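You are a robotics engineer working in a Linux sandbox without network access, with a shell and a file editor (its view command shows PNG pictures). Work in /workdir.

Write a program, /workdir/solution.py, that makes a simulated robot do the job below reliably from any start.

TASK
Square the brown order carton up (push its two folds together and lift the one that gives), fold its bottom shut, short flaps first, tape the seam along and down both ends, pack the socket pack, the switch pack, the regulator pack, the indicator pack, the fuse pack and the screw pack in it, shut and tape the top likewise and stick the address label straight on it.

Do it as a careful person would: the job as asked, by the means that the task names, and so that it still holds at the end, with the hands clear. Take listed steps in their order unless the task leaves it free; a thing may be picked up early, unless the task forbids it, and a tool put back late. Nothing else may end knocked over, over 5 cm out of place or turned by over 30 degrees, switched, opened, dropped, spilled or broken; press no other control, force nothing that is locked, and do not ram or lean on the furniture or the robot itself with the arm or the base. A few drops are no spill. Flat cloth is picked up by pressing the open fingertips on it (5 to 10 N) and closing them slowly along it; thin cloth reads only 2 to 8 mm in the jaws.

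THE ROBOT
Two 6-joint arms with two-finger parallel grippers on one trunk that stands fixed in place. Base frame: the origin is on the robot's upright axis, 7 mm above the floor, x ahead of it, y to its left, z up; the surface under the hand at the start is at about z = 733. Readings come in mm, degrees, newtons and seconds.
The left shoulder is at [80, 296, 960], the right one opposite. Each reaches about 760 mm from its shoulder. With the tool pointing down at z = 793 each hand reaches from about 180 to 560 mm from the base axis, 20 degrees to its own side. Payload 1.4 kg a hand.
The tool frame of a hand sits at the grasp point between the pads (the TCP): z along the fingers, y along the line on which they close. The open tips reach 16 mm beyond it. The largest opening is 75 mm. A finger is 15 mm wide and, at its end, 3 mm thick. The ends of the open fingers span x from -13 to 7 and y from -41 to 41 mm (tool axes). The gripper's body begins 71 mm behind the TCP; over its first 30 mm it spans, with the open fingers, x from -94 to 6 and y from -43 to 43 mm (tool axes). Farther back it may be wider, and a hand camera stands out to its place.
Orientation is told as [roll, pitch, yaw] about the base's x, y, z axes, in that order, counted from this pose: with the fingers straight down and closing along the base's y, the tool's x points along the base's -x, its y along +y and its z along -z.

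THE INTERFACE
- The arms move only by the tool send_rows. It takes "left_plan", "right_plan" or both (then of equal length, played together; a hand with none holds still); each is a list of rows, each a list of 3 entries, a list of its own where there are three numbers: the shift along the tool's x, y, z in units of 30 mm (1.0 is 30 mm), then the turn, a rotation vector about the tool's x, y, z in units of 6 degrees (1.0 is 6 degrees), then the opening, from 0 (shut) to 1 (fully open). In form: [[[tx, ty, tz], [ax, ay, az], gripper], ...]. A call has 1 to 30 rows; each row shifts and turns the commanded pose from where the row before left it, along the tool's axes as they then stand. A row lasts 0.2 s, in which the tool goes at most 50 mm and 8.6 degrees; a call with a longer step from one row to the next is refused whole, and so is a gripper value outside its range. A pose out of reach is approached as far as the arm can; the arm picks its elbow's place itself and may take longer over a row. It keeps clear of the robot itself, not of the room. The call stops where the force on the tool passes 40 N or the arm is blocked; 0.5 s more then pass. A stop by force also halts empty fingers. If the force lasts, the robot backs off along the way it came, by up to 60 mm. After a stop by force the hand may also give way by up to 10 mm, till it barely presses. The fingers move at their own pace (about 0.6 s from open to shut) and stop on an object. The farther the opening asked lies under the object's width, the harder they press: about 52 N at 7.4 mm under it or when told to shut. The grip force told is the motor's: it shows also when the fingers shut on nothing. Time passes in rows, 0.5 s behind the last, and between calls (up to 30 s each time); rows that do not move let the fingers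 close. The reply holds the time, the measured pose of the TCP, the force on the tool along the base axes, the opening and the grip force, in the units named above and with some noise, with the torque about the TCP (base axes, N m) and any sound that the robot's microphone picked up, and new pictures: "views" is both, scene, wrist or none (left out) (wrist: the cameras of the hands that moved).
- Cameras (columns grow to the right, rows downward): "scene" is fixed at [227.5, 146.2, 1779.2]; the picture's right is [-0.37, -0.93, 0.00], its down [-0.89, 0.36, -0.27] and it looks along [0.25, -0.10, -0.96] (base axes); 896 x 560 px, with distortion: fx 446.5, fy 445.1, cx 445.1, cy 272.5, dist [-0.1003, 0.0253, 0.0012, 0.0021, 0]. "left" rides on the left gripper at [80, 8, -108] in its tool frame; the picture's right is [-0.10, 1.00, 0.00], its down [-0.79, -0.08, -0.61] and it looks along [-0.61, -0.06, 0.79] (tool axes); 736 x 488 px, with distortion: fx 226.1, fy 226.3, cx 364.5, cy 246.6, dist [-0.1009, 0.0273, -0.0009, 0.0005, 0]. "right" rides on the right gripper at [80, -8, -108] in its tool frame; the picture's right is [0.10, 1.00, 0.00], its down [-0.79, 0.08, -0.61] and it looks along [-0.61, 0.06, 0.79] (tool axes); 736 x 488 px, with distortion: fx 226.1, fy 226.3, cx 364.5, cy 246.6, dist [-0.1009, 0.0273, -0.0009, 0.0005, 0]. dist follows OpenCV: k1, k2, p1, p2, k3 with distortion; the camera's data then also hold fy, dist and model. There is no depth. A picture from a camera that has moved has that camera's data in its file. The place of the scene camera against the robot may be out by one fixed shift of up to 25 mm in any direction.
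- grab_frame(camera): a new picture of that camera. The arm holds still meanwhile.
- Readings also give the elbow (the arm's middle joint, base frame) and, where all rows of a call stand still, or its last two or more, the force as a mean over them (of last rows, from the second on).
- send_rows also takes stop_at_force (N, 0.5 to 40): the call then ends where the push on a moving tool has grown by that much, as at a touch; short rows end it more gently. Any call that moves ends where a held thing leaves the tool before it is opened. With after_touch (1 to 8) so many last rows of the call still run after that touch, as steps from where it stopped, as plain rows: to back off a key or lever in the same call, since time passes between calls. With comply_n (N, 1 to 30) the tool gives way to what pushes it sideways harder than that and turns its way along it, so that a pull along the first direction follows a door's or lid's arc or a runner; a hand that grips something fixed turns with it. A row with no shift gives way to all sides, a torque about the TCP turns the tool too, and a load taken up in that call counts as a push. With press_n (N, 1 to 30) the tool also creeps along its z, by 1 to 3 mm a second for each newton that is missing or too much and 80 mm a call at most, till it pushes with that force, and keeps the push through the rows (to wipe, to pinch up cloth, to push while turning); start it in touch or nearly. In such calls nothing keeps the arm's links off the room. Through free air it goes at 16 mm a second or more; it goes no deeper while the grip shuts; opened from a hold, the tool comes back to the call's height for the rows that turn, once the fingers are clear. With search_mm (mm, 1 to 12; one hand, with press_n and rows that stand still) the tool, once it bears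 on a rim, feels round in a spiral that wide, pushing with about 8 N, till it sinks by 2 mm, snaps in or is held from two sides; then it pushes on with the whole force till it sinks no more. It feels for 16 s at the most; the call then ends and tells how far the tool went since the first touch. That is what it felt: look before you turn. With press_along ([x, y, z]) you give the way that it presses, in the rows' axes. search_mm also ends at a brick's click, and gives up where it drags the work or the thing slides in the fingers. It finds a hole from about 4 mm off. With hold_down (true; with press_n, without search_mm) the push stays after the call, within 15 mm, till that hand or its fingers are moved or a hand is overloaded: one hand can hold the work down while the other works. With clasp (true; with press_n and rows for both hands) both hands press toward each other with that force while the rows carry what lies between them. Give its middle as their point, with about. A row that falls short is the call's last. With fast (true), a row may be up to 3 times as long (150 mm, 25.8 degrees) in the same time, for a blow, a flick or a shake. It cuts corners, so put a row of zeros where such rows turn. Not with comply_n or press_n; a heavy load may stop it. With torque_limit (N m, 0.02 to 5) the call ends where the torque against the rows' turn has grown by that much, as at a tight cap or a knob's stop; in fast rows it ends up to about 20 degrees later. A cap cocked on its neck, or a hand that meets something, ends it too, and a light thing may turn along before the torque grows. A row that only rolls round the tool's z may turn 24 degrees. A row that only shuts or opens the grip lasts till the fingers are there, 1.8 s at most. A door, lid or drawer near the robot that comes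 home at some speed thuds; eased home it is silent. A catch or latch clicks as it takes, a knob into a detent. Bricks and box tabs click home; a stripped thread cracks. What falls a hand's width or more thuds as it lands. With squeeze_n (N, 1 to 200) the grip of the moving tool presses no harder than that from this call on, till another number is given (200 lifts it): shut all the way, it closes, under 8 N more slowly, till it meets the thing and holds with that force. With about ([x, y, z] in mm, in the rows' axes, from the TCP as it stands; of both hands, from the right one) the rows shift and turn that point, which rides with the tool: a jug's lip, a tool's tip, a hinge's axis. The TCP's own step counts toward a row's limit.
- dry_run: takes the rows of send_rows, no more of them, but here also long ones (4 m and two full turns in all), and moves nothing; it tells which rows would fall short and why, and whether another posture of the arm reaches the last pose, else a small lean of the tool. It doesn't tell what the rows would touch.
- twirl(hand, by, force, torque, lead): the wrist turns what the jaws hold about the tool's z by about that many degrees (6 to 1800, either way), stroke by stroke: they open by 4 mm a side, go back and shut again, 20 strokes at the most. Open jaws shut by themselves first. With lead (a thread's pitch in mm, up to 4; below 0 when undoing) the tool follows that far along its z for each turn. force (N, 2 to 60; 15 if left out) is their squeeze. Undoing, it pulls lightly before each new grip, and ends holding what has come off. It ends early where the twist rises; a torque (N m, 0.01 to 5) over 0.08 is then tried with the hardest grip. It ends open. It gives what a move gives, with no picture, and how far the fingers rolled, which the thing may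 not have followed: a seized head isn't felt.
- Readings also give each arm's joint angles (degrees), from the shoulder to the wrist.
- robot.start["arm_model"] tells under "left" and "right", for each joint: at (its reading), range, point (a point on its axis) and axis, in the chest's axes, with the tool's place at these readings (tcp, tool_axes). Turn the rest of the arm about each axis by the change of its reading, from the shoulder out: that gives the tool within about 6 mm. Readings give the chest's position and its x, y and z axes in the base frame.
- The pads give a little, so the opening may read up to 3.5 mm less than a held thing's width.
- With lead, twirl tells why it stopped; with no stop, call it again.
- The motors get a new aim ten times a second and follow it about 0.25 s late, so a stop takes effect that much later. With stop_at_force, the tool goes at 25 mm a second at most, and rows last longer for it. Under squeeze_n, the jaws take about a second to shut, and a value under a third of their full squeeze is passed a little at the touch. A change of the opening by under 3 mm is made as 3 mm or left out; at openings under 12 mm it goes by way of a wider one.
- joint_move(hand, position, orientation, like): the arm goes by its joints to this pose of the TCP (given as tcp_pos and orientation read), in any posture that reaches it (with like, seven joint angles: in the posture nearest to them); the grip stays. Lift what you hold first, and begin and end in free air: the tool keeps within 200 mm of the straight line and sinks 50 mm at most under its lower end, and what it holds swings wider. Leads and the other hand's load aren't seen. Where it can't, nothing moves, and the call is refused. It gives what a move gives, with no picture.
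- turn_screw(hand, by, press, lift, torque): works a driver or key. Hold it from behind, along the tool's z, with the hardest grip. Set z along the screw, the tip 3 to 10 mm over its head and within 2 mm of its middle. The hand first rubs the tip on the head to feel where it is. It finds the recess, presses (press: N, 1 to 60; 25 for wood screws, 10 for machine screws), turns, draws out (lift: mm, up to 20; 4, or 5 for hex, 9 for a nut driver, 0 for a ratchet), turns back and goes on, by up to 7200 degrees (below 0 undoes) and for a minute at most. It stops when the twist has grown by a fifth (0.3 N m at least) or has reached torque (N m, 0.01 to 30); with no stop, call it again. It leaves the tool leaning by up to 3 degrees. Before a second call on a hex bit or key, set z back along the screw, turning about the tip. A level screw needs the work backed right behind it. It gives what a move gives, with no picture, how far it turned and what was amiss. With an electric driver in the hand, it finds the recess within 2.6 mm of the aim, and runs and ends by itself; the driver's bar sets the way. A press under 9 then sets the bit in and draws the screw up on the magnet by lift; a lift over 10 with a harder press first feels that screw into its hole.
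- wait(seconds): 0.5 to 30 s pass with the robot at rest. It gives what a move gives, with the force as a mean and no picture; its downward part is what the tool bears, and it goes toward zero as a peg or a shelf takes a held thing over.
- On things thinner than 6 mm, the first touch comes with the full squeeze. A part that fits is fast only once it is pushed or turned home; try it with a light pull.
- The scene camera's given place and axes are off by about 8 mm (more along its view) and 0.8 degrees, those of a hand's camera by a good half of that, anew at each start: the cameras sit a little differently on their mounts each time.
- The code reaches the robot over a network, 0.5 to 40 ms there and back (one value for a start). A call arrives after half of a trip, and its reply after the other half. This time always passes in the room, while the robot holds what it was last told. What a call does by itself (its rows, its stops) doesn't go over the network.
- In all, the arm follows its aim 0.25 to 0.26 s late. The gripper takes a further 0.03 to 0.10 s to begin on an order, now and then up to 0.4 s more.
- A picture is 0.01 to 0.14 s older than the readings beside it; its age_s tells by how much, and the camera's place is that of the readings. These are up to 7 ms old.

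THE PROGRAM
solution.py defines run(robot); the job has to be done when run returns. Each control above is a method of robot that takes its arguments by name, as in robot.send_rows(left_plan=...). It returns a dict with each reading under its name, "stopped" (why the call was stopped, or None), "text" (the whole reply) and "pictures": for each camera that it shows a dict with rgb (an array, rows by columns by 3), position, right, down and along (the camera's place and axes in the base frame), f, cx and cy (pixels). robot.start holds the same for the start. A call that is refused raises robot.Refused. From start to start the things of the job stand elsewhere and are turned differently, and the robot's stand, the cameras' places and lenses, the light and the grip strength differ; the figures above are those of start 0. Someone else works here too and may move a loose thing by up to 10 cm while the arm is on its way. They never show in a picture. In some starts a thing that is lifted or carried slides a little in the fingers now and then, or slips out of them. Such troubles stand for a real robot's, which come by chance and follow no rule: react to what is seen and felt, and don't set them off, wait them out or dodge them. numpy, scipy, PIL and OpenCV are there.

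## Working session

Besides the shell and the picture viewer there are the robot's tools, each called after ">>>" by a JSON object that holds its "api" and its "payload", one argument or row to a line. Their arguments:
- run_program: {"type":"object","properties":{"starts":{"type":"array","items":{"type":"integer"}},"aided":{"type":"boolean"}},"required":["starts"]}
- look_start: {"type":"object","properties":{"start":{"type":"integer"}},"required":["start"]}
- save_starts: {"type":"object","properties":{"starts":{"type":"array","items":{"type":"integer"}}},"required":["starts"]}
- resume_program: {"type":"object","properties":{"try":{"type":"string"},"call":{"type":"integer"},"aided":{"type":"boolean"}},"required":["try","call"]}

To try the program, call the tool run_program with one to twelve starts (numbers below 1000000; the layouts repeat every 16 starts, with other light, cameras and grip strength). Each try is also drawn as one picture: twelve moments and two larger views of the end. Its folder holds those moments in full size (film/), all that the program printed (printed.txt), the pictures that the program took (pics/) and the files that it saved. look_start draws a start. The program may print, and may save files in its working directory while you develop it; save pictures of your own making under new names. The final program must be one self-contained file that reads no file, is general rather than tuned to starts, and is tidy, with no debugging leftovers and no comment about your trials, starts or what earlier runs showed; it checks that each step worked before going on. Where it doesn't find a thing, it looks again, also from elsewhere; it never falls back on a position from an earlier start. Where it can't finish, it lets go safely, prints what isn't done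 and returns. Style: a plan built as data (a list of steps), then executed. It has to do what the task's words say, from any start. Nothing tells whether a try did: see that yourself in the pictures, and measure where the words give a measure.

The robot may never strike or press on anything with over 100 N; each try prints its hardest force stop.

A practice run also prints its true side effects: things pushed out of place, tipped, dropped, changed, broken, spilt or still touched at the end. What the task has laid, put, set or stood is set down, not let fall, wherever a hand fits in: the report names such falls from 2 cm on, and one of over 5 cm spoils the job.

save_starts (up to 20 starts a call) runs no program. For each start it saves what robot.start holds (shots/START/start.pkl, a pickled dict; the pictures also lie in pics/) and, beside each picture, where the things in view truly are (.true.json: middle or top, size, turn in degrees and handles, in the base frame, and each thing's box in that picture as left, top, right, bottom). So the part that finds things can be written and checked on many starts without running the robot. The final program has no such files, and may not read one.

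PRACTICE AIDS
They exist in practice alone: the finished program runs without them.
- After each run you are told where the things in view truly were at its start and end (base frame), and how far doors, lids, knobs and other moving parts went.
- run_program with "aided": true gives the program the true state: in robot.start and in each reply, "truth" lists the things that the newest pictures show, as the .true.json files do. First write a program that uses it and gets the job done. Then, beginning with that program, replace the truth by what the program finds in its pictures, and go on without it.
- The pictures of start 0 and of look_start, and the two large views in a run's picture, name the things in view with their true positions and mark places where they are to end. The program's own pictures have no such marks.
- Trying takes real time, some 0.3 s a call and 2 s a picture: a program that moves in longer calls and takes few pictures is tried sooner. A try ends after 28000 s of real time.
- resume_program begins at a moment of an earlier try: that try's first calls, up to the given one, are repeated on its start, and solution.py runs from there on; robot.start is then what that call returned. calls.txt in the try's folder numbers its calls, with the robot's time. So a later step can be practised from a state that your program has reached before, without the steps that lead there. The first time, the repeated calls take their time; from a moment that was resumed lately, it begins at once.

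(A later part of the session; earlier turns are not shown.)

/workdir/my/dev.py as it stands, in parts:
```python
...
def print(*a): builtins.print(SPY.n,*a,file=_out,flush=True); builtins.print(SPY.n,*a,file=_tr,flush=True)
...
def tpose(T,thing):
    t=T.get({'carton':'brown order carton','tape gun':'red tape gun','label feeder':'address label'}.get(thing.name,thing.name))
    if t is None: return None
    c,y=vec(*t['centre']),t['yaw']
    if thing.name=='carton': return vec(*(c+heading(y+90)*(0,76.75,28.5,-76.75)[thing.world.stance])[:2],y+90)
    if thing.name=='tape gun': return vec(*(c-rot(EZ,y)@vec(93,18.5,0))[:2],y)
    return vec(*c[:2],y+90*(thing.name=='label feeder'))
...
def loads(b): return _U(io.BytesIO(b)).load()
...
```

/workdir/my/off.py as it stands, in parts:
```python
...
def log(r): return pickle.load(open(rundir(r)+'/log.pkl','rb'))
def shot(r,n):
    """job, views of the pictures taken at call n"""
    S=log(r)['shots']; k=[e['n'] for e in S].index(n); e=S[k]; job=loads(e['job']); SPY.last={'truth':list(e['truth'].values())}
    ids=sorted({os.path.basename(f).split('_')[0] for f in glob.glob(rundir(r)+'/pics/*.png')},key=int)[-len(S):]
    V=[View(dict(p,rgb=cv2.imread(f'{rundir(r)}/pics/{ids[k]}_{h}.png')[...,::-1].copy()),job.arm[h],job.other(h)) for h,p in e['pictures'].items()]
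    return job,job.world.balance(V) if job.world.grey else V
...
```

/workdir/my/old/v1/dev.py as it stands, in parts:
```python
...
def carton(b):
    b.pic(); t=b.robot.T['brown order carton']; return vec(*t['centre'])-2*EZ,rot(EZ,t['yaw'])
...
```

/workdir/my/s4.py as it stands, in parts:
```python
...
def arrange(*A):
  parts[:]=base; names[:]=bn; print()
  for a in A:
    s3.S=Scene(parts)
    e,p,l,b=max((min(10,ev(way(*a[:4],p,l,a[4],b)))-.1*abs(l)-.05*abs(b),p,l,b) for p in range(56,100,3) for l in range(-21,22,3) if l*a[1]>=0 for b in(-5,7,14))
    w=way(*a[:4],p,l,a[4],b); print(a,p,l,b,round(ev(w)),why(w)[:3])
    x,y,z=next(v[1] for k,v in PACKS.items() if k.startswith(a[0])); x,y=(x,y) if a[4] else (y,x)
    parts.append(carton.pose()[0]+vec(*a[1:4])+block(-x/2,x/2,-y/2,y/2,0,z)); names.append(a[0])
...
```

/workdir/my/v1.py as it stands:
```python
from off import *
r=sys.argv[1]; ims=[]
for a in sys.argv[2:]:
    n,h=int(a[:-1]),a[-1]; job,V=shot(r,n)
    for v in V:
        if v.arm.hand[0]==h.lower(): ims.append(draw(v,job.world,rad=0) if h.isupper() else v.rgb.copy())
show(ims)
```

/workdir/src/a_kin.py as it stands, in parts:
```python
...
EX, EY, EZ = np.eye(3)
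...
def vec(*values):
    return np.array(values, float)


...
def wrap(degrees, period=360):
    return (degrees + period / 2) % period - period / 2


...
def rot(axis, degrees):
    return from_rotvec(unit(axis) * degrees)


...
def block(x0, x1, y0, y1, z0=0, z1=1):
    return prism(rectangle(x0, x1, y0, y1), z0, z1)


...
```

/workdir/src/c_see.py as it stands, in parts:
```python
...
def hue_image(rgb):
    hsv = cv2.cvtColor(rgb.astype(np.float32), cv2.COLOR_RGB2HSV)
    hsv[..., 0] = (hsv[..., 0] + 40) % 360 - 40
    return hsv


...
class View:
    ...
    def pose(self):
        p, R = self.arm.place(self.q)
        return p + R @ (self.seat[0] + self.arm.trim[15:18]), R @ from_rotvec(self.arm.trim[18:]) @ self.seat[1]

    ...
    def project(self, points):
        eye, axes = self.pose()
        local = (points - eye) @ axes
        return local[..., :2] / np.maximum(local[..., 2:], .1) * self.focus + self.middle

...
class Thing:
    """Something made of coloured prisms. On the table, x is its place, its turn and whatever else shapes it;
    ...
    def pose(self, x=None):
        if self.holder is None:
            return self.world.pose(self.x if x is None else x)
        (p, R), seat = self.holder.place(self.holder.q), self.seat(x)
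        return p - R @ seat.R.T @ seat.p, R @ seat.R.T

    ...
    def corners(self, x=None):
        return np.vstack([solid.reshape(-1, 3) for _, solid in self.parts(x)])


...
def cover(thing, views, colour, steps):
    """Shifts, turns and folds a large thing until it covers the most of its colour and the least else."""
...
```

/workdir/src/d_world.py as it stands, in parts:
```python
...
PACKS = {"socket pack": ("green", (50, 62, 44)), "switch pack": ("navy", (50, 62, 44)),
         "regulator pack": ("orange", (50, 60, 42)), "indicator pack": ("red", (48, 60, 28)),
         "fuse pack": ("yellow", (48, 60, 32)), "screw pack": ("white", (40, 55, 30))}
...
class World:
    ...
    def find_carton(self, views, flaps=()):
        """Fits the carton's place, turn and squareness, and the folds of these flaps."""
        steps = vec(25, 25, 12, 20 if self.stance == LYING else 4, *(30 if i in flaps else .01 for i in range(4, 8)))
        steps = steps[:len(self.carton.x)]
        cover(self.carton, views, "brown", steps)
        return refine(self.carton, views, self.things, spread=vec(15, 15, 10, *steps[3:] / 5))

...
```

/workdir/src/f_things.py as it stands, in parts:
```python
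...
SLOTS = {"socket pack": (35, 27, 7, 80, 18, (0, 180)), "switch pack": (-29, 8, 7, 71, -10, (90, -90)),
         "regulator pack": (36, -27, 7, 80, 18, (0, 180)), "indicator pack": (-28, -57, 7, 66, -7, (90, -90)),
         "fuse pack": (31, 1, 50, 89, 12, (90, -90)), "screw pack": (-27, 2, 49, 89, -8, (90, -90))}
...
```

```bash
cd /workdir/my; cat s4.py; sed -n '/^class View/,$p' ../src/c_see.py
```

```text
import s3
from s3 import *
base=list(parts); bn=list(names)
def arrange(*A):
  parts[:]=base; names[:]=bn; print()
  for a in A:
    s3.S=Scene(parts)
    e,p,l,b=max((min(10,ev(way(*a[:4],p,l,a[4],b)))-.1*abs(l)-.05*abs(b),p,l,b) for p in range(56,100,3) for l in range(-21,22,3) if l*a[1]>=0 for b in(-5,7,14))
    w=way(*a[:4],p,l,a[4],b); print(a,p,l,b,round(ev(w)),why(w)[:3])
    x,y,z=next(v[1] for k,v in PACKS.items() if k.startswith(a[0])); x,y=(x,y) if a[4] else (y,x)
    parts.append(carton.pose()[0]+vec(*a[1:4])+block(-x/2,x/2,-y/2,y/2,0,z)); names.append(a[0])
arrange(('socket',31,27,7,0),('switch',-30,10,7,-90),('reg',31,-27,7,0),('ind',-30,-57,7,-90),('fuse',31,0,49,-90),('screw',-29,0,49,-90))
arrange(('socket',33,9,7,-90),('switch',-29,9,7,-90),('reg',32,3,49,0),('ind',-28,-60,7,-90),('fuse',32,-60,7,-90),('screw',-29,0,49,-90))
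class View:
    """A hand camera's picture, free of distortion, whose place follows the arm's trim."""

    def __init__(self, picture, arm, other):
        self.arm, self.q = arm, arm.q
        p, R = arm.told
        self.seat = (R.T @ (picture["position"] - p),
                     R.T @ np.array([picture[axis] for axis in ("right", "down", "along")]).T)
        self.focus, self.middle = vec(picture["f"], picture.get("fy", picture["f"])), vec(picture["cx"], picture["cy"])
        lens = np.vstack([np.column_stack([np.diag(self.focus), self.middle]), EZ])
        raw = cv2.undistort(picture["rgb"], lens, vec(*picture.get("dist", np.zeros(5))))
        self.rgb = cv2.GaussianBlur(raw, (0, 0), .6)
        self.free = self.unblocked(raw.any(-1), other)

    def pose(self):
        p, R = self.arm.place(self.q)
        return p + R @ (self.seat[0] + self.arm.trim[15:18]), R @ from_rotvec(self.arm.trim[18:]) @ self.seat[1]

    def rays(self, pixels):
        """Unit rays in the camera's axes."""
        rays = np.concatenate([(pixels - self.middle) / self.focus, np.ones((*pixels.shape[:-1], 1))], -1)
        return rays / np.linalg.norm(rays, axis=-1, keepdims=True)

    def project(self, points):
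        eye, axes = self.pose()
        local = (points - eye) @ axes
        return local[..., :2] / np.maximum(local[..., 2:], .1) * self.focus + self.middle

    def unblocked(self, filled, other):
        """The part of the picture that neither hand nor arm hides."""
        height, width = filled.shape
        rays = self.rays(np.stack(np.meshgrid(np.arange(1.5, width, 4), np.arange(1.5, height, 4)), -1))
        hidden = np.zeros(rays.shape[:2], bool)
        for solid in own_hand(self.arm.width):
            hidden |= pierced(faces(solid), self.seat[0] + self.arm.trim[15:18], rays @ self.seat[1].T)
        eye, axes = self.pose()
        own, others = (arm.balls(arm.posture(arm.q))[:ARM_BALLS] for arm in (self.arm, other))
        for *centre, radius in (*others, *own[WRIST_BALL:]):
            local = (centre - eye) @ axes
            hidden |= rays @ local > math.sqrt(max(0, local @ local - (radius + 10) ** 2))
        shown = cv2.resize((~hidden).astype(np.uint8), (width, height)) & filled
        return 255 * cv2.erode(shown, np.ones((5, 5)))

    def tint(self):
        """The colour cast, from the many grey pixels."""
        pixels = self.rgb[::4, ::4].reshape(-1, 3)
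        logs = np.log(pixels[(pixels.max(1) < 245) & (pixels.min(1) > 25)])
        return np.exp(np.median(logs - logs.mean(1, keepdims=True), 0))

    def balance(self, grey, limits):
        self.grey = grey
        hsv = hue_image(self.rgb / 255 / grey)
        self.mask = {colour: cv2.inRange(hsv, *span) & self.free for colour, span in limits.items()}
        self.mask["white"] = (np.clip(160 * (hsv[..., 2] * (1 - hsv[..., 1]) - .3), 0, 255)).astype(np.uint8) & self.free


class Thing:
    """Something made of coloured prisms. On the table, x is its place, its turn and whatever else shapes it;
    in a hand, x is how far it has slid and turned between the jaws."""

    def __init__(self, name, world, build, x=NOTHING, weight=(0, NOTHING), bulk=()):
        self.name, self.world, self.build, self.x = name, world, build, np.array(x, float)
        self.weight, self.bulk = weight, np.array(bulk, float)
        self.holder = self.grasp = self.source = None

    def seat(self, x=None):
        """The tool's pose in the thing's own axes."""
        x = self.x if x is None else x
        return Way(self.grasp.p + self.grasp.R @ (x[0], 0, x[1]), self.grasp.R @ rot(EY, x[2]))

    def pose(self, x=None):
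        if self.holder is None:
            return self.world.pose(self.x if x is None else x)
        (p, R), seat = self.holder.place(self.holder.q), self.seat(x)
        return p - R @ seat.R.T @ seat.p, R @ seat.R.T

    def parts(self, x=None):
        x = self.x if x is None else x
        origin, axes = self.pose(x)
        return [(colour, origin + solid @ axes.T) for colour, solid in self.build(*x[3:])]

    def corners(self, x=None):
        return np.vstack([solid.reshape(-1, 3) for _, solid in self.parts(x)])


def outline(solid, eye):
    """The pairs of corners that bound a prism as seen from the eye, each pair in the same sense."""
    normals, offsets = faces(solid)
    front, n = normals @ eye > offsets, solid.shape[1]
    rays = solid.reshape(-1, 3) - eye
    return [(a, b) if cross(rays[a], rays[b]) @ rays.mean(0) < 0 else (b, a) for i in range(n)
            for a, b, other in ((i, (i + 1) % n, n), (n + i, n + (i + 1) % n, n + 1), (i, n + i, (i - 1) % n))
            if front[i] != front[other]]


def edges(view, thing, things, radius):
    """Where the thing's outline truly runs: the two corners of each edge and a ray that touches it.
    Also gives the number of outline points that were in sight."""
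    eye, found, first, tried = view.pose()[0], [np.zeros((0, 5))], 0, 0
    parts = thing.parts()
    hiding = [faces(solid) for other in things if other is not thing for _, solid in other.parts()]
    for colour, solid in parts:
        corners, start = solid.reshape(-1, 3), first
        first += len(corners)
        spots = [(i, j, t) for i, j in outline(solid, eye) for length in [norm(corners[i] - corners[j])] if length > 8
                 for t in np.linspace(0, 1, int(length / (5 + length / 30)) + 2)[1:-1]]
        if not colour or not spots:
            continue
        i, j, t = map(np.array, zip(*spots))
        along = corners[j] - corners[i]
        points = corners[i] + t[:, None] * along
        outward = np.cross(along, points - eye)
        outward *= (np.sign(((points - corners.mean(0)) * outward).sum(1)) / np.linalg.norm(outward, axis=1))[:, None]
        pixels = view.project(points)
        keep = lookup(view.free, pixels[None])[0] > .5
        if not keep.any():
            continue
        for planes in hiding + [faces(other) for shade, other in parts if shade and other is not solid]:
            keep &= ~pierced(planes, eye, points + 2 * outward - eye)
        tried += keep.sum()
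        normals = (view.project(points + along * 1e-3) - pixels)[:, ::-1] * (1, -1)
        normals *= (np.sign(((view.project(points + outward) - pixels) * normals).sum(1))
                    / (np.linalg.norm(normals, axis=1) + 1e-12))[:, None]
        scale = np.clip(np.linalg.norm(points - eye, axis=1, keepdims=True) / 226, .25, 1)
        good, true = crossings(view, colour, pixels, normals, round(radius / scale.mean()))
        found.append(np.column_stack([start + i, start + j, scale * view.rays(true)])[keep & good])
    found = np.vstack(found)
    return (found[:, 0].astype(int), found[:, 1].astype(int), found[:, 2:]), tried


def crossings(view, colour, pixels, normals, radius):
    """Along each normal: whether the colour gives way to something grey, and exactly where."""
    steps = np.arange(-radius - 4, radius + 4.1, .5)
    lines = pixels[:, None] + steps[:, None] * normals[:, None]
    total = np.cumsum(lookup(view.mask[colour], lines), 1)
    drop = (2 * total[:, 8:-8] - total[:, 2:-14] - total[:, 14:-2]) / 6 * (1 - .004 * abs(steps[8:-8]))
    near = np.take_along_axis(lines, (drop.argmax(1)[:, None] + np.arange(1, 16))[..., None], 1)
    shades = lookup(view.rgb, near) / view.grey
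    inside, outside = shades[:, :3].mean(1), shades[:, -3:].mean(1) + 1e-6
    good = (drop.max(1) > (.08 if colour == "white" else .7)) & (lookup(view.free, near).min(1) > .5)
    telling = inside - outside
    telling -= .95 * outside * ((telling * outside).sum(1) / (outside ** 2).sum(1))[:, None]
    share = np.einsum("nkc,nc->nk", shades[:, 2:-2] - outside[:, None], telling)
    share = np.clip(share / (((inside - outside) * telling).sum(1)[:, None] + 1e-9), 0, 1)
    return good & (outside.min(1) > .68 * outside.max(1)), near[:, 2] + normals * (share.sum(1)[:, None] / 2 - .25)


def misses(pose, corners, match):
    """How far the matched rays pass outside their edges: in pixels or, from close by, in millimetres."""
    (eye, axes), (i, j, rays) = pose, match
    normals = np.cross(corners[i] - eye, corners[j] - eye)
    return 226 * (normals * (rays @ axes.T)).sum(1) / np.linalg.norm(normals, axis=1)


def refine(thing, views, things, radii=(8, 4, 3), spread=vec(15, 15, 10)):
    """Fits the thing to its outlines; gives the share of the outline that agrees."""
    start = thing.x.copy()
    for radius in radii:
        found = [(view.pose(), *edges(view, thing, things, radius)) for view in views]

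        def residuals(x):
            corners = thing.corners(x)
            return np.concatenate([misses(pose, corners, match) for pose, match, _ in found])

        thing.x, r = solve(residuals, thing.x, spread, max(.8, radius / 5), centre=start)
    return float(np.exp(-r * r / 3).sum() / (15 + sum(tried for *_, tried in found)))


def cover(thing, views, colour, steps):
    """Shifts, turns and folds a large thing until it covers the most of its colour and the least else."""
    worth = [cv2.resize(2 * view.mask[colour].astype(np.float32) - view.free, None, fx=.25, fy=.25,
                        interpolation=cv2.INTER_AREA) / 255 for view in views]
    start = thing.x.copy()

    def score(x):
        solids, total = np.array([solid.reshape(-1, 3) for _, solid in thing.parts(x)]), 0
        for view, chart in zip(views, worth):
            shadow = np.zeros(chart.shape, np.uint8)
            for pixels in np.clip(4 * view.project(solids) - 6, -1e4, 1e4).astype(np.int32):
                cv2.fillConvexPoly(shadow, cv2.convexHull(pixels), 1, shift=4)
            total += chart[shadow > 0].sum()
        return total - 15 * (abs(x - start) / steps).sum()

    best = score(start)
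    for scale in (1, 1, 1, 1, 1, .5, .5, .5, .25, .25, .12):
        for step in scale * np.vstack([sign * np.diag(steps)[steps > 1] for sign in (1, -1)]):
            value = score(thing.x + step)
            if value > best:
                best, thing.x = value, thing.x + step
    return best


CELL = 4
GRID = np.stack(np.meshgrid(np.arange(40, 960, CELL), np.arange(-840, 960, CELL), 0, indexing="ij"), -1)[:, :, 0]


def paint(chart, points, value, origin=GRID[0, 0]):
    """Fills the hull of some points on a chart of the table."""
    cells = (points.reshape(-1, 3) - origin)[:, 1::-1] / CELL
    cv2.fillConvexPoly(chart, cv2.convexHull((16 * cells).astype(np.int32)), value, shift=4)


def gaps(shapes):
    """A function that tells how far points lie from the nearest of these shapes, seen from above."""
    chart = np.ones(GRID.shape[:2], np.uint8)
    for shape in shapes:
        paint(chart, shape, 0)
    chart = CELL * cv2.distanceTransform(chart, cv2.DIST_L2, 5)

    def gap(points):
        cells = np.clip(np.rint((points - GRID[0, 0])[..., :2] / CELL).astype(int), 0, np.array(chart.shape) - 1)
        return chart[cells[..., 0], cells[..., 1]]

    return gap


def overhead(views, colour, z):
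    """For each cell of a level plane, the share of the views that show the colour there."""
    seen, count, points = 0, .02, (GRID + z * EZ).astype(np.float32)
    for view in views:
        pixels, sight = view.project(points), view.pose()[0] - points
        weight = np.maximum(sight[..., 2], 0) ** 2 / np.einsum("ijk,ijk->ij", sight, sight)
        seen, count = seen + weight * lookup(view.mask[colour], pixels), count + weight * lookup(view.free, pixels)
    return (seen / count).astype(np.float32)


def search(thing, views, layers, yaws, allowed, count=3):
    """The places and turns at which the thing best matches the views, seen at a height for each colour."""
    charts = {colour: overhead(views, colour, z) for colour, z in layers.items()}
    charts = {colour: np.maximum(chart, np.percentile(chart, 70)) for colour, chart in charts.items()}
    parts, scores = thing.build(*thing.x[3:]), []
    half = int(max(np.linalg.norm(solid[..., :2], axis=-1).max() for _, solid in parts) / CELL) + 5
    for yaw in yaws:
        score = 0
        for colour, chart in charts.items():
            inside, whole = np.zeros((2, 2 * half + 1, 2 * half + 1), np.uint8)
            for shade, solid in parts:
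                for image, value in ((whole, 1), (inside, int(shade == colour))):
                    paint(image, solid @ rot(EZ, yaw).T, value, -half * CELL)
            around = cv2.dilate(whole, cv2.getStructuringElement(cv2.MORPH_ELLIPSE, (7, 7))) - inside
            score = score + cv2.filter2D(chart, -1, inside / inside.sum() - around / around.sum())
        scores.append(score * allowed)
    best, turn, places = np.max(scores, 0), np.argmax(scores, 0), []
    for _ in range(count):
        cell = np.unravel_index(best.argmax(), best.shape)
        places.append((float(best[cell]), vec(*GRID[cell][:2], yaws[turn[cell]])))
        best[np.linalg.norm(GRID - GRID[cell], axis=-1) < 30] = 0
    return [place for score, place in places if score >= .6 * places[0][0]]


def landmark(views, colour):
    """A small patch of one colour that many views agree on: its place, and each view's ray to it."""
    blobs = []
    for view in views:
        count, labels, stats, middles = cv2.connectedComponentsWithStats(view.mask[colour])
        cut = np.unique(labels[cv2.erode(view.free, np.ones((5, 5)), borderValue=0) < 1])
        eye, axes = view.pose()
        for k in range(1, count):
            ray = view.rays(middles[k])
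            far = (eye[2] - 760) / max(-(axes @ ray)[2], .02)
            if k not in cut and stats[k, 4] > 40 and 25 < far * math.sqrt(stats[k, 4] * ray[2] ** 3) / 226 < 130:
                blobs.append((view, ray, eye, axes @ ray, eye + far * axes @ ray))
    options = [(point, [(view, ray) for view, ray, eye, way, _ in blobs if unit(point - eye) @ way > cs(10)[0]])
               for *_, point in blobs]
    return max(options, key=lambda option: len({id(view) for view, _ in option[1]}), default=(NOTHING, []))
```

```bash
cd /workdir/my; cat s3.py | cut -c1-260; sed -i '$d' s4.py; sed -i '$d' s4.py; cat >> s4.py <<'EOF'
arrange(('socket',32,9,7,-90),('switch',-30,9,7,-90),('reg',28,0,49,0),('ind',-29,-59,7,-90),('fuse',31,-59,7,-90),('screw',-33,0,49,-90))
arrange(('socket',32,12,7,-90),('switch',-30,12,7,-90),('reg',28,0,49,0),('ind',30,-62,7,-90),('fuse',-30,-57,7,-90),('screw',-33,0,49,-90))
arrange(('socket',32,12,7,-90),('switch',-30,12,7,-90),('reg',-30,0,49,0),('ind',30,-57,7,-90),('fuse',33,0,49,-90),('screw',-30,-62,7,-90))
arrange(('socket',32,12,7,-90),('switch',-30,12,7,-90),('reg',30,0,49,0),('ind',-30,-57,7,-90),('fuse',-33,0,49,-90),('screw',30,-62,7,-90))
EOF
python3 s4.py
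```

```text
from off import *
job=mockjob(9); W=job.world; W.stand(UPRIGHT,packing_place(job)); carton=W.carton; job.left.trim=TRIM.copy()
parts=[s for _,s in carton.parts()][1:]; S=Scene(parts); names='lw lf rw rf fw ff nw nf'.split()
def way(name,across,along,height,pitch,lean,az,back,depth=15,up=0):
    pack=next(p for p in W.packs if p.name.startswith(name)); g=pack_grasps(pack,[pitch],(az,),back=back,depth=depth)[0]
    return g.but(grip=g.grip+7).on(vec(across,along,height+25*abs(cs(lean)[1])+up),rot(EY,-lean)@rot(EZ,-90-az)).on(*carton.pose())
def ev(w):
    B=job.left.balls(w)[4:ARM_BALLS]; return min(S.room(B),2*job.left.slack(w))
def why(w):
    B=job.left.balls(w); return sorted((round(Scene([s]).room(B[j:j+1])),j,n) for j in range(4,ARM_BALLS) for s,n in zip(parts,names))[:4]
if __name__=='__main__':
  for a in (('socket',33,14,7,-90,-5),('socket',31,4,7,-90,-5),('socket',31,4,7,-90,7),('switch',-29,4,7,-90,-5),('switch',-29,14,7,-90,-5),('ind',30,-60,7,-90,7),('ind',30,-54,7,-90,7),('screw',-25,-58,7,-90,7),('fuse',30,-60,7,-90,7),('reg',31,0,49,-90,-5),(
    e,p,l=max((ev(way(*a[:4],p,l,*a[4:]))-.1*abs(l),p,l) for p in range(56,100,3) for l in range(-21,22,3) if l*a[1]>=0)
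    w=way(*a[:4],p,l,*a[4:]); print(a,p,l,round(ev(w)),why(w),job.left.joints(w))
  print(why(way('reg',33,-53,7,67,11,-90,7)))

('socket', 32, 9, 7, -90) 92 15 -5 11 [(11, 6, 'ff'), (11, 6, 'fw'), (11, 20, 'rf')]
('switch', -30, 9, 7, -90) 71 -9 7 4 [(4, 5, 'nf'), (4, 5, 'nw'), (5, 7, 'nf')]
('reg', 28, 0, 49, 0) 89 15 -5 10 [(10, 6, 'ff'), (11, 4, 'ff'), (12, 14, 'rf')]
('ind', -29, -59, 7, -90) 62 -6 -5 -2 [(-2, 5, 'nw'), (-1, 8, 'rf'), (-1, 9, 'rf')]
('fuse', 31, -59, 7, -90) 71 21 14 2 [(2, 4, 'reg'), (2, 8, 'rf'), (2, 9, 'rf')]
('screw', -33, 0, 49, -90) 89 -15 -5 11 [(11, 7, 'nf'), (12, 14, 'rf'), (12, 15, 'rf')]

('socket', 32, 12, 7, -90) 92 15 -5 9 [(9, 17, 'lf'), (11, 6, 'ff'), (11, 6, 'fw')]
('switch', -30, 12, 7, -90) 71 -9 7 4 [(4, 5, 'nf'), (4, 5, 'nw'), (5, 7, 'nf')]
('reg', 28, 0, 49, 0) 89 15 -5 10 [(10, 6, 'ff'), (11, 4, 'ff'), (12, 14, 'rf')]
('ind', 30, -62, 7, -90) 59 18 -5 1 [(1, 4, 'reg'), (2, 8, 'rf'), (2, 9, 'rf')]
('fuse', -30, -57, 7, -90) 62 -9 -5 -2 [(-2, 20, 'ff'), (0, 4, 'reg'), (1, 8, 'rf')]
('screw', -33, 0, 49, -90) 89 -15 -5 11 [(11, 7, 'nf'), (12, 14, 'rf'), (12, 15, 'rf')]

('socket', 32, 12, 7, -90) 92 15 -5 9 [(9, 17, 'lf'), (11, 6, 'ff'), (11, 6, 'fw')]
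('switch', -30, 12, 7, -90) 71 -9 7 4 [(4, 5, 'nf'), (4, 5, 'nw'), (5, 7, 'nf')]
('reg', -30, 0, 49, 0) 89 -18 -5 12 [(12, 14, 'rf'), (12, 15, 'rf'), (13, 7, 'nf')]
('ind', 30, -57, 7, -90) 62 9 -5 0 [(0, 5, 'reg'), (1, 8, 'rf'), (1, 9, 'rf')]
('fuse', 33, 0, 49, -90) 89 18 -5 12 [(12, 14, 'rf'), (12, 15, 'rf'), (13, 6, 'ff')]
('screw', -30, -62, 7, -90) 59 -3 -5 -4 [(-4, 4, 'fuse'), (-3, 5, 'nw'), (-2, 7, 'nf')]

('socket', 32, 12, 7, -90) 92 15 -5 9 [(9, 17, 'lf'), (11, 6, 'ff'), (11, 6, 'fw')]
('switch', -30, 12, 7, -90) 71 -9 7 4 [(4, 5, 'nf'), (4, 5, 'nw'), (5, 7, 'nf')]
('reg', 30, 0, 49, 0) 89 18 -5 12 [(12, 14, 'rf'), (12, 15, 'rf'), (13, 6, 'ff')]
('ind', -30, -57, 7, -90) 62 -6 -5 -3 [(-3, 5, 'nw'), (-1, 7, 'nf'), (-1, 7, 'nw')]
('fuse', -33, 0, 49, -90) 89 -18 -5 12 [(12, 14, 'rf'), (12, 15, 'rf'), (12, 20, 'ff')]
('screw', 30, -62, 7, -90) 59 3 -5 -4 [(-4, 5, 'fuse'), (-3, 4, 'fw'), (-2, 6, 'ff')]
```

```bash
cd /workdir/runs; awk '$1>=256 && $1<=285' 078_start17/trace.txt | grep -E "fold|held|see" | cut -c1-120 | head -16; echo; awk '$1>=402 && $1<=420' 078_start20/trace.txt | grep -E "fold|held" | cut -c1-120; echo; grep -h "held \[" 078_start*/out.txt | cut -c1-100 | grep -E "1[345][0-9] "; grep -h -A1 "held \[" 078_start*/out.txt | grep "90 90 0 " | cut -c1-130
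```

```text
256    see carton [419 -11 55 83 90 90 0 -0] d [-6 -0 -5] 0.62 err [10 -6 -0] lw87 lb92 rb93
256 == 10 fold the long bottom flaps t570 real 474
259      fold 10.0 10.0 5.0 5.0 -5.5 0.0 lw87 bb13 lb92 rb93 fb11
260      fold 22.0 22.0 4.2 5.0 8.0 8.3 lw87 bb13 lb92 rb93 fb15
261      fold 22.0 22.0 5.4 6.3 5.7 8.0 lw87 bb15 lb92 rb93 fb16
262      fold 34.0 22.0 6.2 7.4 3.1 6.6 lw87 bb29 lb92 rb93 fb17
263      fold 46.0 34.0 6.7 8.4 8.9 14.5 lw87 bb39 lb92 rb93 fb19
264      fold 46.0 34.0 8.0 10.6 6.5 14.0 lw87 bb43 lb92 rb93 fb18
265      fold 58.0 34.0 9.0 11.0 0.6 18.6 lw87 bb63 lb92 rb93 fb15
266      fold 70.0 34.0 9.1 11.0 -3.0 18.4 lw87 bb80 lb92 rb93 fb13
267      fold 82.0 34.0 8.6 11.0 -6.9 -6.1 lw87 bb90 lb92 rb93 fb8
268      fold 88.0 46.0 7.6 10.1 -6.3 -34.9 lw87 bb90 lb92 rb93 fb7
269      fold 88.0 58.0 6.7 4.8 -8.7 -30.5 lw87 bb90 lb92 rb93 fb7
270      fold 88.0 70.0 5.4 0.3 -19.5 -4.8 lw87 bb88 lb92 rb93 fb6
271      fold 88.0 82.0 2.4 0.0 -18.1 -4.4 lw87 bb83 lb92 rb93 fb6
272      fold 88.0 88.0 0.0 0.0 -12.5 -2.9 lw87 bb75 lb92 rb93 fb6

402 == 24 fold the long top flaps t999 real 884
405      fold 10.0 10.0 5.0 5.0 3.1 -1.3 bb90 fb90 bt12 lt81 rt92 ft2
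406      fold 22.0 22.0 5.5 4.8 13.5 10.5 lw88 bb90 bt16 lt81 rt92 ft4
407      fold 22.0 22.0 7.5 6.4 10.5 9.2 lw88 bb90 bt17 lt81 rt92 ft7
408      fold 22.0 22.0 9.1 7.8 7.9 9.3 lw88 bb90 bt17 lt81 rt92 ft9
409      fold 22.0 22.0 10.2 9.2 6.1 2.7 lw88 bb90 bt21 lt82 rt92 ft10
410      fold 22.0 22.0 11.0 9.6 1.4 -0.2 lw89 bb90 bt25 lt82 rt92 ft12
411      fold 34.0 34.0 11.0 9.5 9.8 4.4 lw89 bb90 bt30 lt82 rt92 ft14
412      fold 34.0 34.0 11.0 10.2 8.9 2.9 lw89 bb90 bt32 lt83 rt92 ft15
413      fold 34.0 34.0 11.0 10.6 7.8 1.4 lw89 bb90 bt34 lt83 rt92 ft16
414      fold 34.0 46.0 11.0 10.8 -5.1 -4.8 lw89 bb90 bt52 lt86 rt92 ft29
415      fold 46.0 58.0 10.2 10.1 -4.3 -8.0 lw89 bb90 bt67 lt88 rt92 ft42
416      fold 58.0 70.0 9.6 8.9 -5.7 -11.8 lw89 bb90 bt83 lt89 rt92 ft59
417      fold 70.0 82.0 8.7 7.1 -4.7 -7.3 lw89 bb90 bt90 lt90 rt92 ft72
418      fold 82.0 88.0 8.0 6.1 -8.9 -1.6 bb90 fb90 bt90 lt90 rt92 ft90
419      fold 88.0 88.0 6.7 5.8 -3.0 -1.8 bb90 fb90 bt90 lt90 rt92 ft90
420    held [7 6] [92 90] bb90 fb90 bt90 lt91 rt92 ft90

174    held [3 3] [150 149] lw89 lb152 rb153
203    held [0 0] [146 177] lw87 lb92 rb93 fb47 ft3
228    held [0 0] [152 132] lw87 bb2 lb92 rb93 fb66
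255    held [2 2] [152 103] lw92 bb6 lb92 rb92 fb77
244    held [3 3] [149 151] lw91 lb152 rb153
139    held [3 3] [149 148] lw90 lb151 rb151
165    held [1 2] [149 129] bb12 lb92 rb91 fb84
192    held [1 1] [152 121] bb12 lb92 rb91 fb78
153    held [3 3] [148 148] lw91 lb150 rb151
388    held [7 1] [132 148] lw87 lb90 rb90 lt132 rt150
125    held [3 3] [149 148] lw90 lb151 rb150
150    held [7 4] [90 88] lw88 bb90 lb92 rb92 fb90
360    held [7 2] [134 150] lw88 bb90 lb90 rb90 lt133 rt151
178    see carton [428 12 1 89 90 90 0 -0] d [-0 0 -0] 0.71 err [2 -1 0] lw89 lb92 rb93
248    see carton [427 7 -0 90 90 90 0 -0] d [-0 -0 -0] 0.74 err [2 1 1] lw91 lb93 rb93
143    see carton [424 11 -0 90 90 90 0 -0] d [-0 -0 0] 0.72 err [2 -1 -0] lw90 lb92 rb92
392    see carton [423 13 1 93 90 90 0 0] d [-0 -0 0] 0.72 err [2 -3 0] lw87 rb90 lt84 rt90
129    see carton [425 15 0 90 90 90 0 -0] d [0 0 -0] 0.72 err [3 0 0] lw90 lb92 rb92
364    see carton [422 19 -1 93 90 90 0 -0] d [-0 0 0] 0.71 err [2 -3 0] lw88 rb90 lt81 rt92
```

```bash
cd /workdir/runs; for r in 078_start19 078_start20; do awk '/ shut /{printf "\n"} /heard: rip/{n=gsub(/rip/,"rip"); pend=n} /     roll /{if(pend) printf "%s,%s%s ",$3+0,$4+0,(pend>1?"x"pend:""); pend=0} /snap/{printf "SNAP"}' $r/trace.txt; done; echo; awk '$1>=435 && $1<=446' 078_start20/trace.txt | cut -c1-100;  awk '$1>=479 && $1<=489' 078_start20/trace.txt | cut -c1-100; cd ../my; python3 v1.py 078_start20 498l 498r 502l 502r
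```

```text
-126.5,-45 -126.5,-35 -126.5,-15 -99,13 -81,13 -63,13 -45,13 -27,13 -9,13 9,13 27,13 45,13 63,13 87,13 105,13 126.5,-12 126.5,-30 126.5,-48 SNAP
-126.5,-45 -126.5,-35 -126.5,-15 -99,13 -81,13 -63,13 -45,13 -27,13 -9,13 9,13 27,13 45,13 69,13 87,13 99,13 126.5,-12 126.5,-30 SNAP
-126.5,-45 -126.5,-35 -126.5,-10 -99,13 -81,13 -57,13 -39,13 -21,13 -9,13 15,13 27,13 51,13 69,13 87,13 105,13 126.5,-12 126.5,-30 SNAP
-126.5,-45 -126.5,-15 -99,13 -81,13 -63,13 -45,13 -27,13 -9,13 9,13 27,13 51,13 69,13 87,13 99,13 126.5,-12 126.5,-30 SNAP
437      ['heard: rip'] lw89 bt90 lt90 rt92 ft89
437      roll -126.5 -45.0 5.0 2.9 1.8 lw89 bt90 lt90 rt92 ft89
438      roll -126.5 -35.0 1.0 2.1 -1.7 lw89 bt90 lt90 rt92 ft89
439      roll -126.5 -25.0 0.0 2.0 -0.7 lw89 bt90 lt90 rt92 ft89
440      ['heard: rip'] lw89 bt90 lt90 rt92 ft89
440      roll -126.5 -15.0 -1.4 2.1 -1.3 lw89 bt90 lt90 rt92 ft89
441      roll -126.5 -10.0 -1.6 2.4 -2.1 lw89 bt90 lt90 rt92 ft89
443      ['heard: rip'] lw89 bt90 lt90 rt92 ft90
443      roll -99.0 13.0 0.8 1.5 -3.7 lw89 bt90 lt90 rt92 ft90
444      roll -93.0 13.0 0.6 -1.9 -3.3 lw89 bt90 lt90 rt92 ft90
445      roll -87.0 13.0 -0.3 -3.0 -3.3 lw89 bt90 lt90 rt92 ft90
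446      ['heard: rip'] lw89 bt90 lt90 rt92 ft90
446      roll -81.0 13.0 -0.2 -2.2 -3.4 lw89 bt90 lt90 rt92 ft90
479      roll 105.0 13.0 0.3 -4.7 -4.7 lw89 fb90 bt90 lt90 rt92 ft90
481      ['heard: rip'] lw89 fb90 bt90 lt90 rt92 ft90
481      roll 126.5 -12.0 -0.0 -1.1 -0.1 lw89 fb90 bt90 lt90 rt92 ft90
482      roll 126.5 -18.0 -0.2 -0.8 1.3 lw89 fb90 bt90 lt90 rt92 ft90
483      roll 126.5 -24.0 0.2 -1.0 2.1 lw89 fb90 bt90 lt90 rt92 ft90
484      ['heard: rip'] lw89 fb90 bt90 lt90 rt92 ft90
484      roll 126.5 -30.0 0.2 -0.8 3.5 lw89 fb90 bt90 lt90 rt92 ft90
485      roll 126.5 -36.0 0.3 -0.8 2.9 lw89 fb90 bt90 lt90 rt92 ft90
486      roll 126.5 -42.0 0.6 -0.6 3.9 lw89 fb90 bt90 lt90 rt92 ft90
487      roll 126.5 -48.0 0.8 -0.6 4.2 lw89 fb90 bt90 lt90 rt92 ft90
488   >> ['heard: snap']
489    tape 16 True
```

View /workdir/my/m.png

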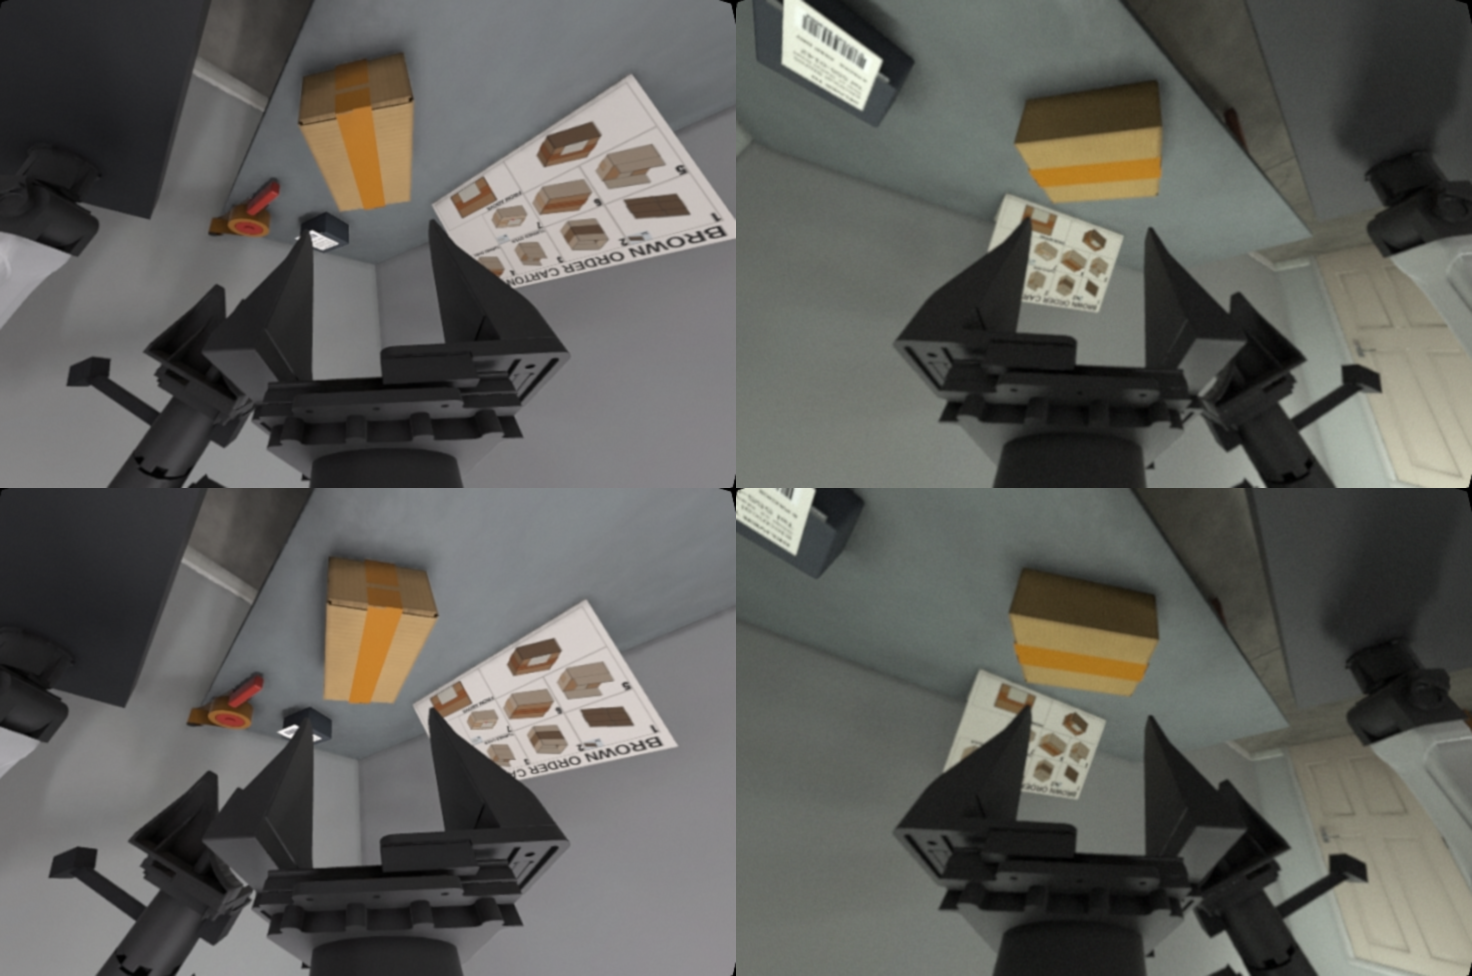

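```bash
cd /workdir/my; sed -n '1,/^class View/p' ../src/c_see.py | grep -v '^$' | head -40; cat > t9.py <<'EOF'
from off import *
for r in sys.argv[1:]:
    done=set()
    for e in log(r)['shots']:
        if 'job' not in e: continue
        W=loads(e['job']).world; new=[p.name for p in W.packs if p not in W.things and p.name not in done]
        if not new: continue
        done|=set(new); job,V=shot(r,e['n']); W=job.world; V=[v for v in V if v.arm.hand=='left']; name=new[0]; v=V[0]
        colour,(x,y,z)=PACKS[name]; across,along,height,_,_,sides=SLOTS[name]
        hsv=hue_image(v.rgb/255/v.grey); v.mask['pale']=cv2.inRange(hsv,(0,0,.15),(360,.22,9))&v.free
        b=W.carton.x.copy(); f=W.find_carton(V); o,A=W.carton.pose()
        col='pale' if colour=='white' else colour
        t=Thing(name,W,lambda:[(col,block(-x/2,x/2,-y/2,y/2,height,height+z))],vec(*(o+A@vec(across,along,0))[:2],W.carton.x[2]+90*(sides[0]==0)))
        s=cover(t,V,col,vec(6,6,5)); area=cv2.contourArea(cv2.convexHull(v.project(t.corners()).astype(np.float32)))/16
        T=e['truth']; c=tpose(T,W.carton); c[2]=wrap(c[2],180)
        print(r,name[:4],'carton',(W.carton.x-b)[:4],'%.2f'%f,'share %.2f'%(s/area),((t.pose()[0]-o)@A)[:2],'true',((vec(*T[name]['centre'])-c)@rot(EZ,c[2]))[:2] if name in T else '')
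EOF
python3 t9.py 078_start19 078_start20 077_start9
```

```text
# ---------------------------------------------------------------- seeing
def colours(shift=0.0, card=.4):
    """Lowest and highest hue, saturation and brightness (the table's is 1), for the packs' shift of hue
    and the carton's saturation."""
    return {"brown": ((20, .55 * card, .22), (46, card + .25, 9)),
            "green": ((90, .28, .15), (150, 1, 9)),
            "yellow": ((39 + shift / 2, 1.1 * card, .18), (64, 1, 9)),
            "orange": ((11 + shift, 1.22 * card, .16), (32 + shift, 1, 9)),
            "red": ((-24, .38, .15), (11 + shift, 1, 9)),
            "navy": ((185, .11, .1), (245, .7, 1)),
            "scarlet": ((-22, .3, .15), (15, 1, 9)),
            "amber": ((17, card + .1, .15), (42, 1, 9))}
def lookup(image, pixels):
    pixels = pixels.astype(np.float32)
    return cv2.remap(image, pixels[..., 0], pixels[..., 1], cv2.INTER_LINEAR) / np.float32(255)
def hue_image(rgb):
    hsv = cv2.cvtColor(rgb.astype(np.float32), cv2.COLOR_RGB2HSV)
    hsv[..., 0] = (hsv[..., 0] + 40) % 360 - 40
    return hsv
def own_hand(width):
    """Solids, in the tool's axes, that cover the gripper as its own camera sees it."""
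    parts = [block(-98, 10, -56, 56, -110, -62), block(-80, -6, -40, 40, -260, -110)]
    for side in (1, -1):
        inner = width / 2 - 2
        parts.append(np.array([block(-90, 10, inner, inner + 46, -70, 0)[0],
                               block(-9, 10, inner, inner + 9, 0, 19)[1]]) * (1, side, 1))
    return parts
class View:
078_start19 sock carton [-2 0 -1 1] 0.68 share 0.72 [40 35] true [39 30]
078_start19 swit carton [-3 -0 -1 1] 0.50 share 0.29 [-22 8] true [-19 20]
078_start19 regu carton [0 -2 -1 -1] 0.42 share 0.77 [36 -31] true [33 -34]
078_start19 indi carton [-0 -3 -1 -1] 0.43 share 0.74 [-29 -60] true [-30 -62]
078_start19 fuse carton [-2 -2 -2 -0] 0.42 share 0.59 [30 0] true [27 -7]
078_start19 scre carton [-1 -1 -1 0] 0.42 share 1.00 [-27 2] true [-28 -8]
078_start20 sock carton [-3 -0 2 -1] 0.65 share 0.73 [43 26] true [41 24]
078_start20 swit carton [-1 1 1 0] 0.49 share 0.23 [-26 8] true [-22 18]
078_start20 regu carton [8 -7 -3 1] 0.41 share 0.32 [27 -28] true [22 -29]
078_start20 indi carton [-2 -3 -0 -1] 0.44 share 0.23 [-32 -57] true [-31 -60]
078_start20 fuse carton [-1 0 0 -3] 0.43 share 0.74 [31 -0] true [32 -5]
078_start20 scre carton [-1 -1 -0 -0] 0.38 share 1.03 [-27 3] true [-23 -4]
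077_start9 sock carton [-1 1 0 -0] 0.62 share 0.66 [41 33] true [43 31]
077_start9 swit carton [1 1 2 -0] 0.50 share 0.23 [-28 6] true [-23 19]
077_start9 regu carton [-1 2 0 -0] 0.45 share 0.73 [39 -28] true [36 -31]
077_start9 indi carton [-1 -1 3 -1] 0.36 share 0.56 [-33 -57] true [-33 -58]
077_start9 fuse carton [-3 3 -3 -1] 0.28 share 0.72 [30 1] true [28 -2]
077_start9 scre carton [-3 1 -3 1] 0.31 share 1.00 [-26 4] true [-26 0]
```

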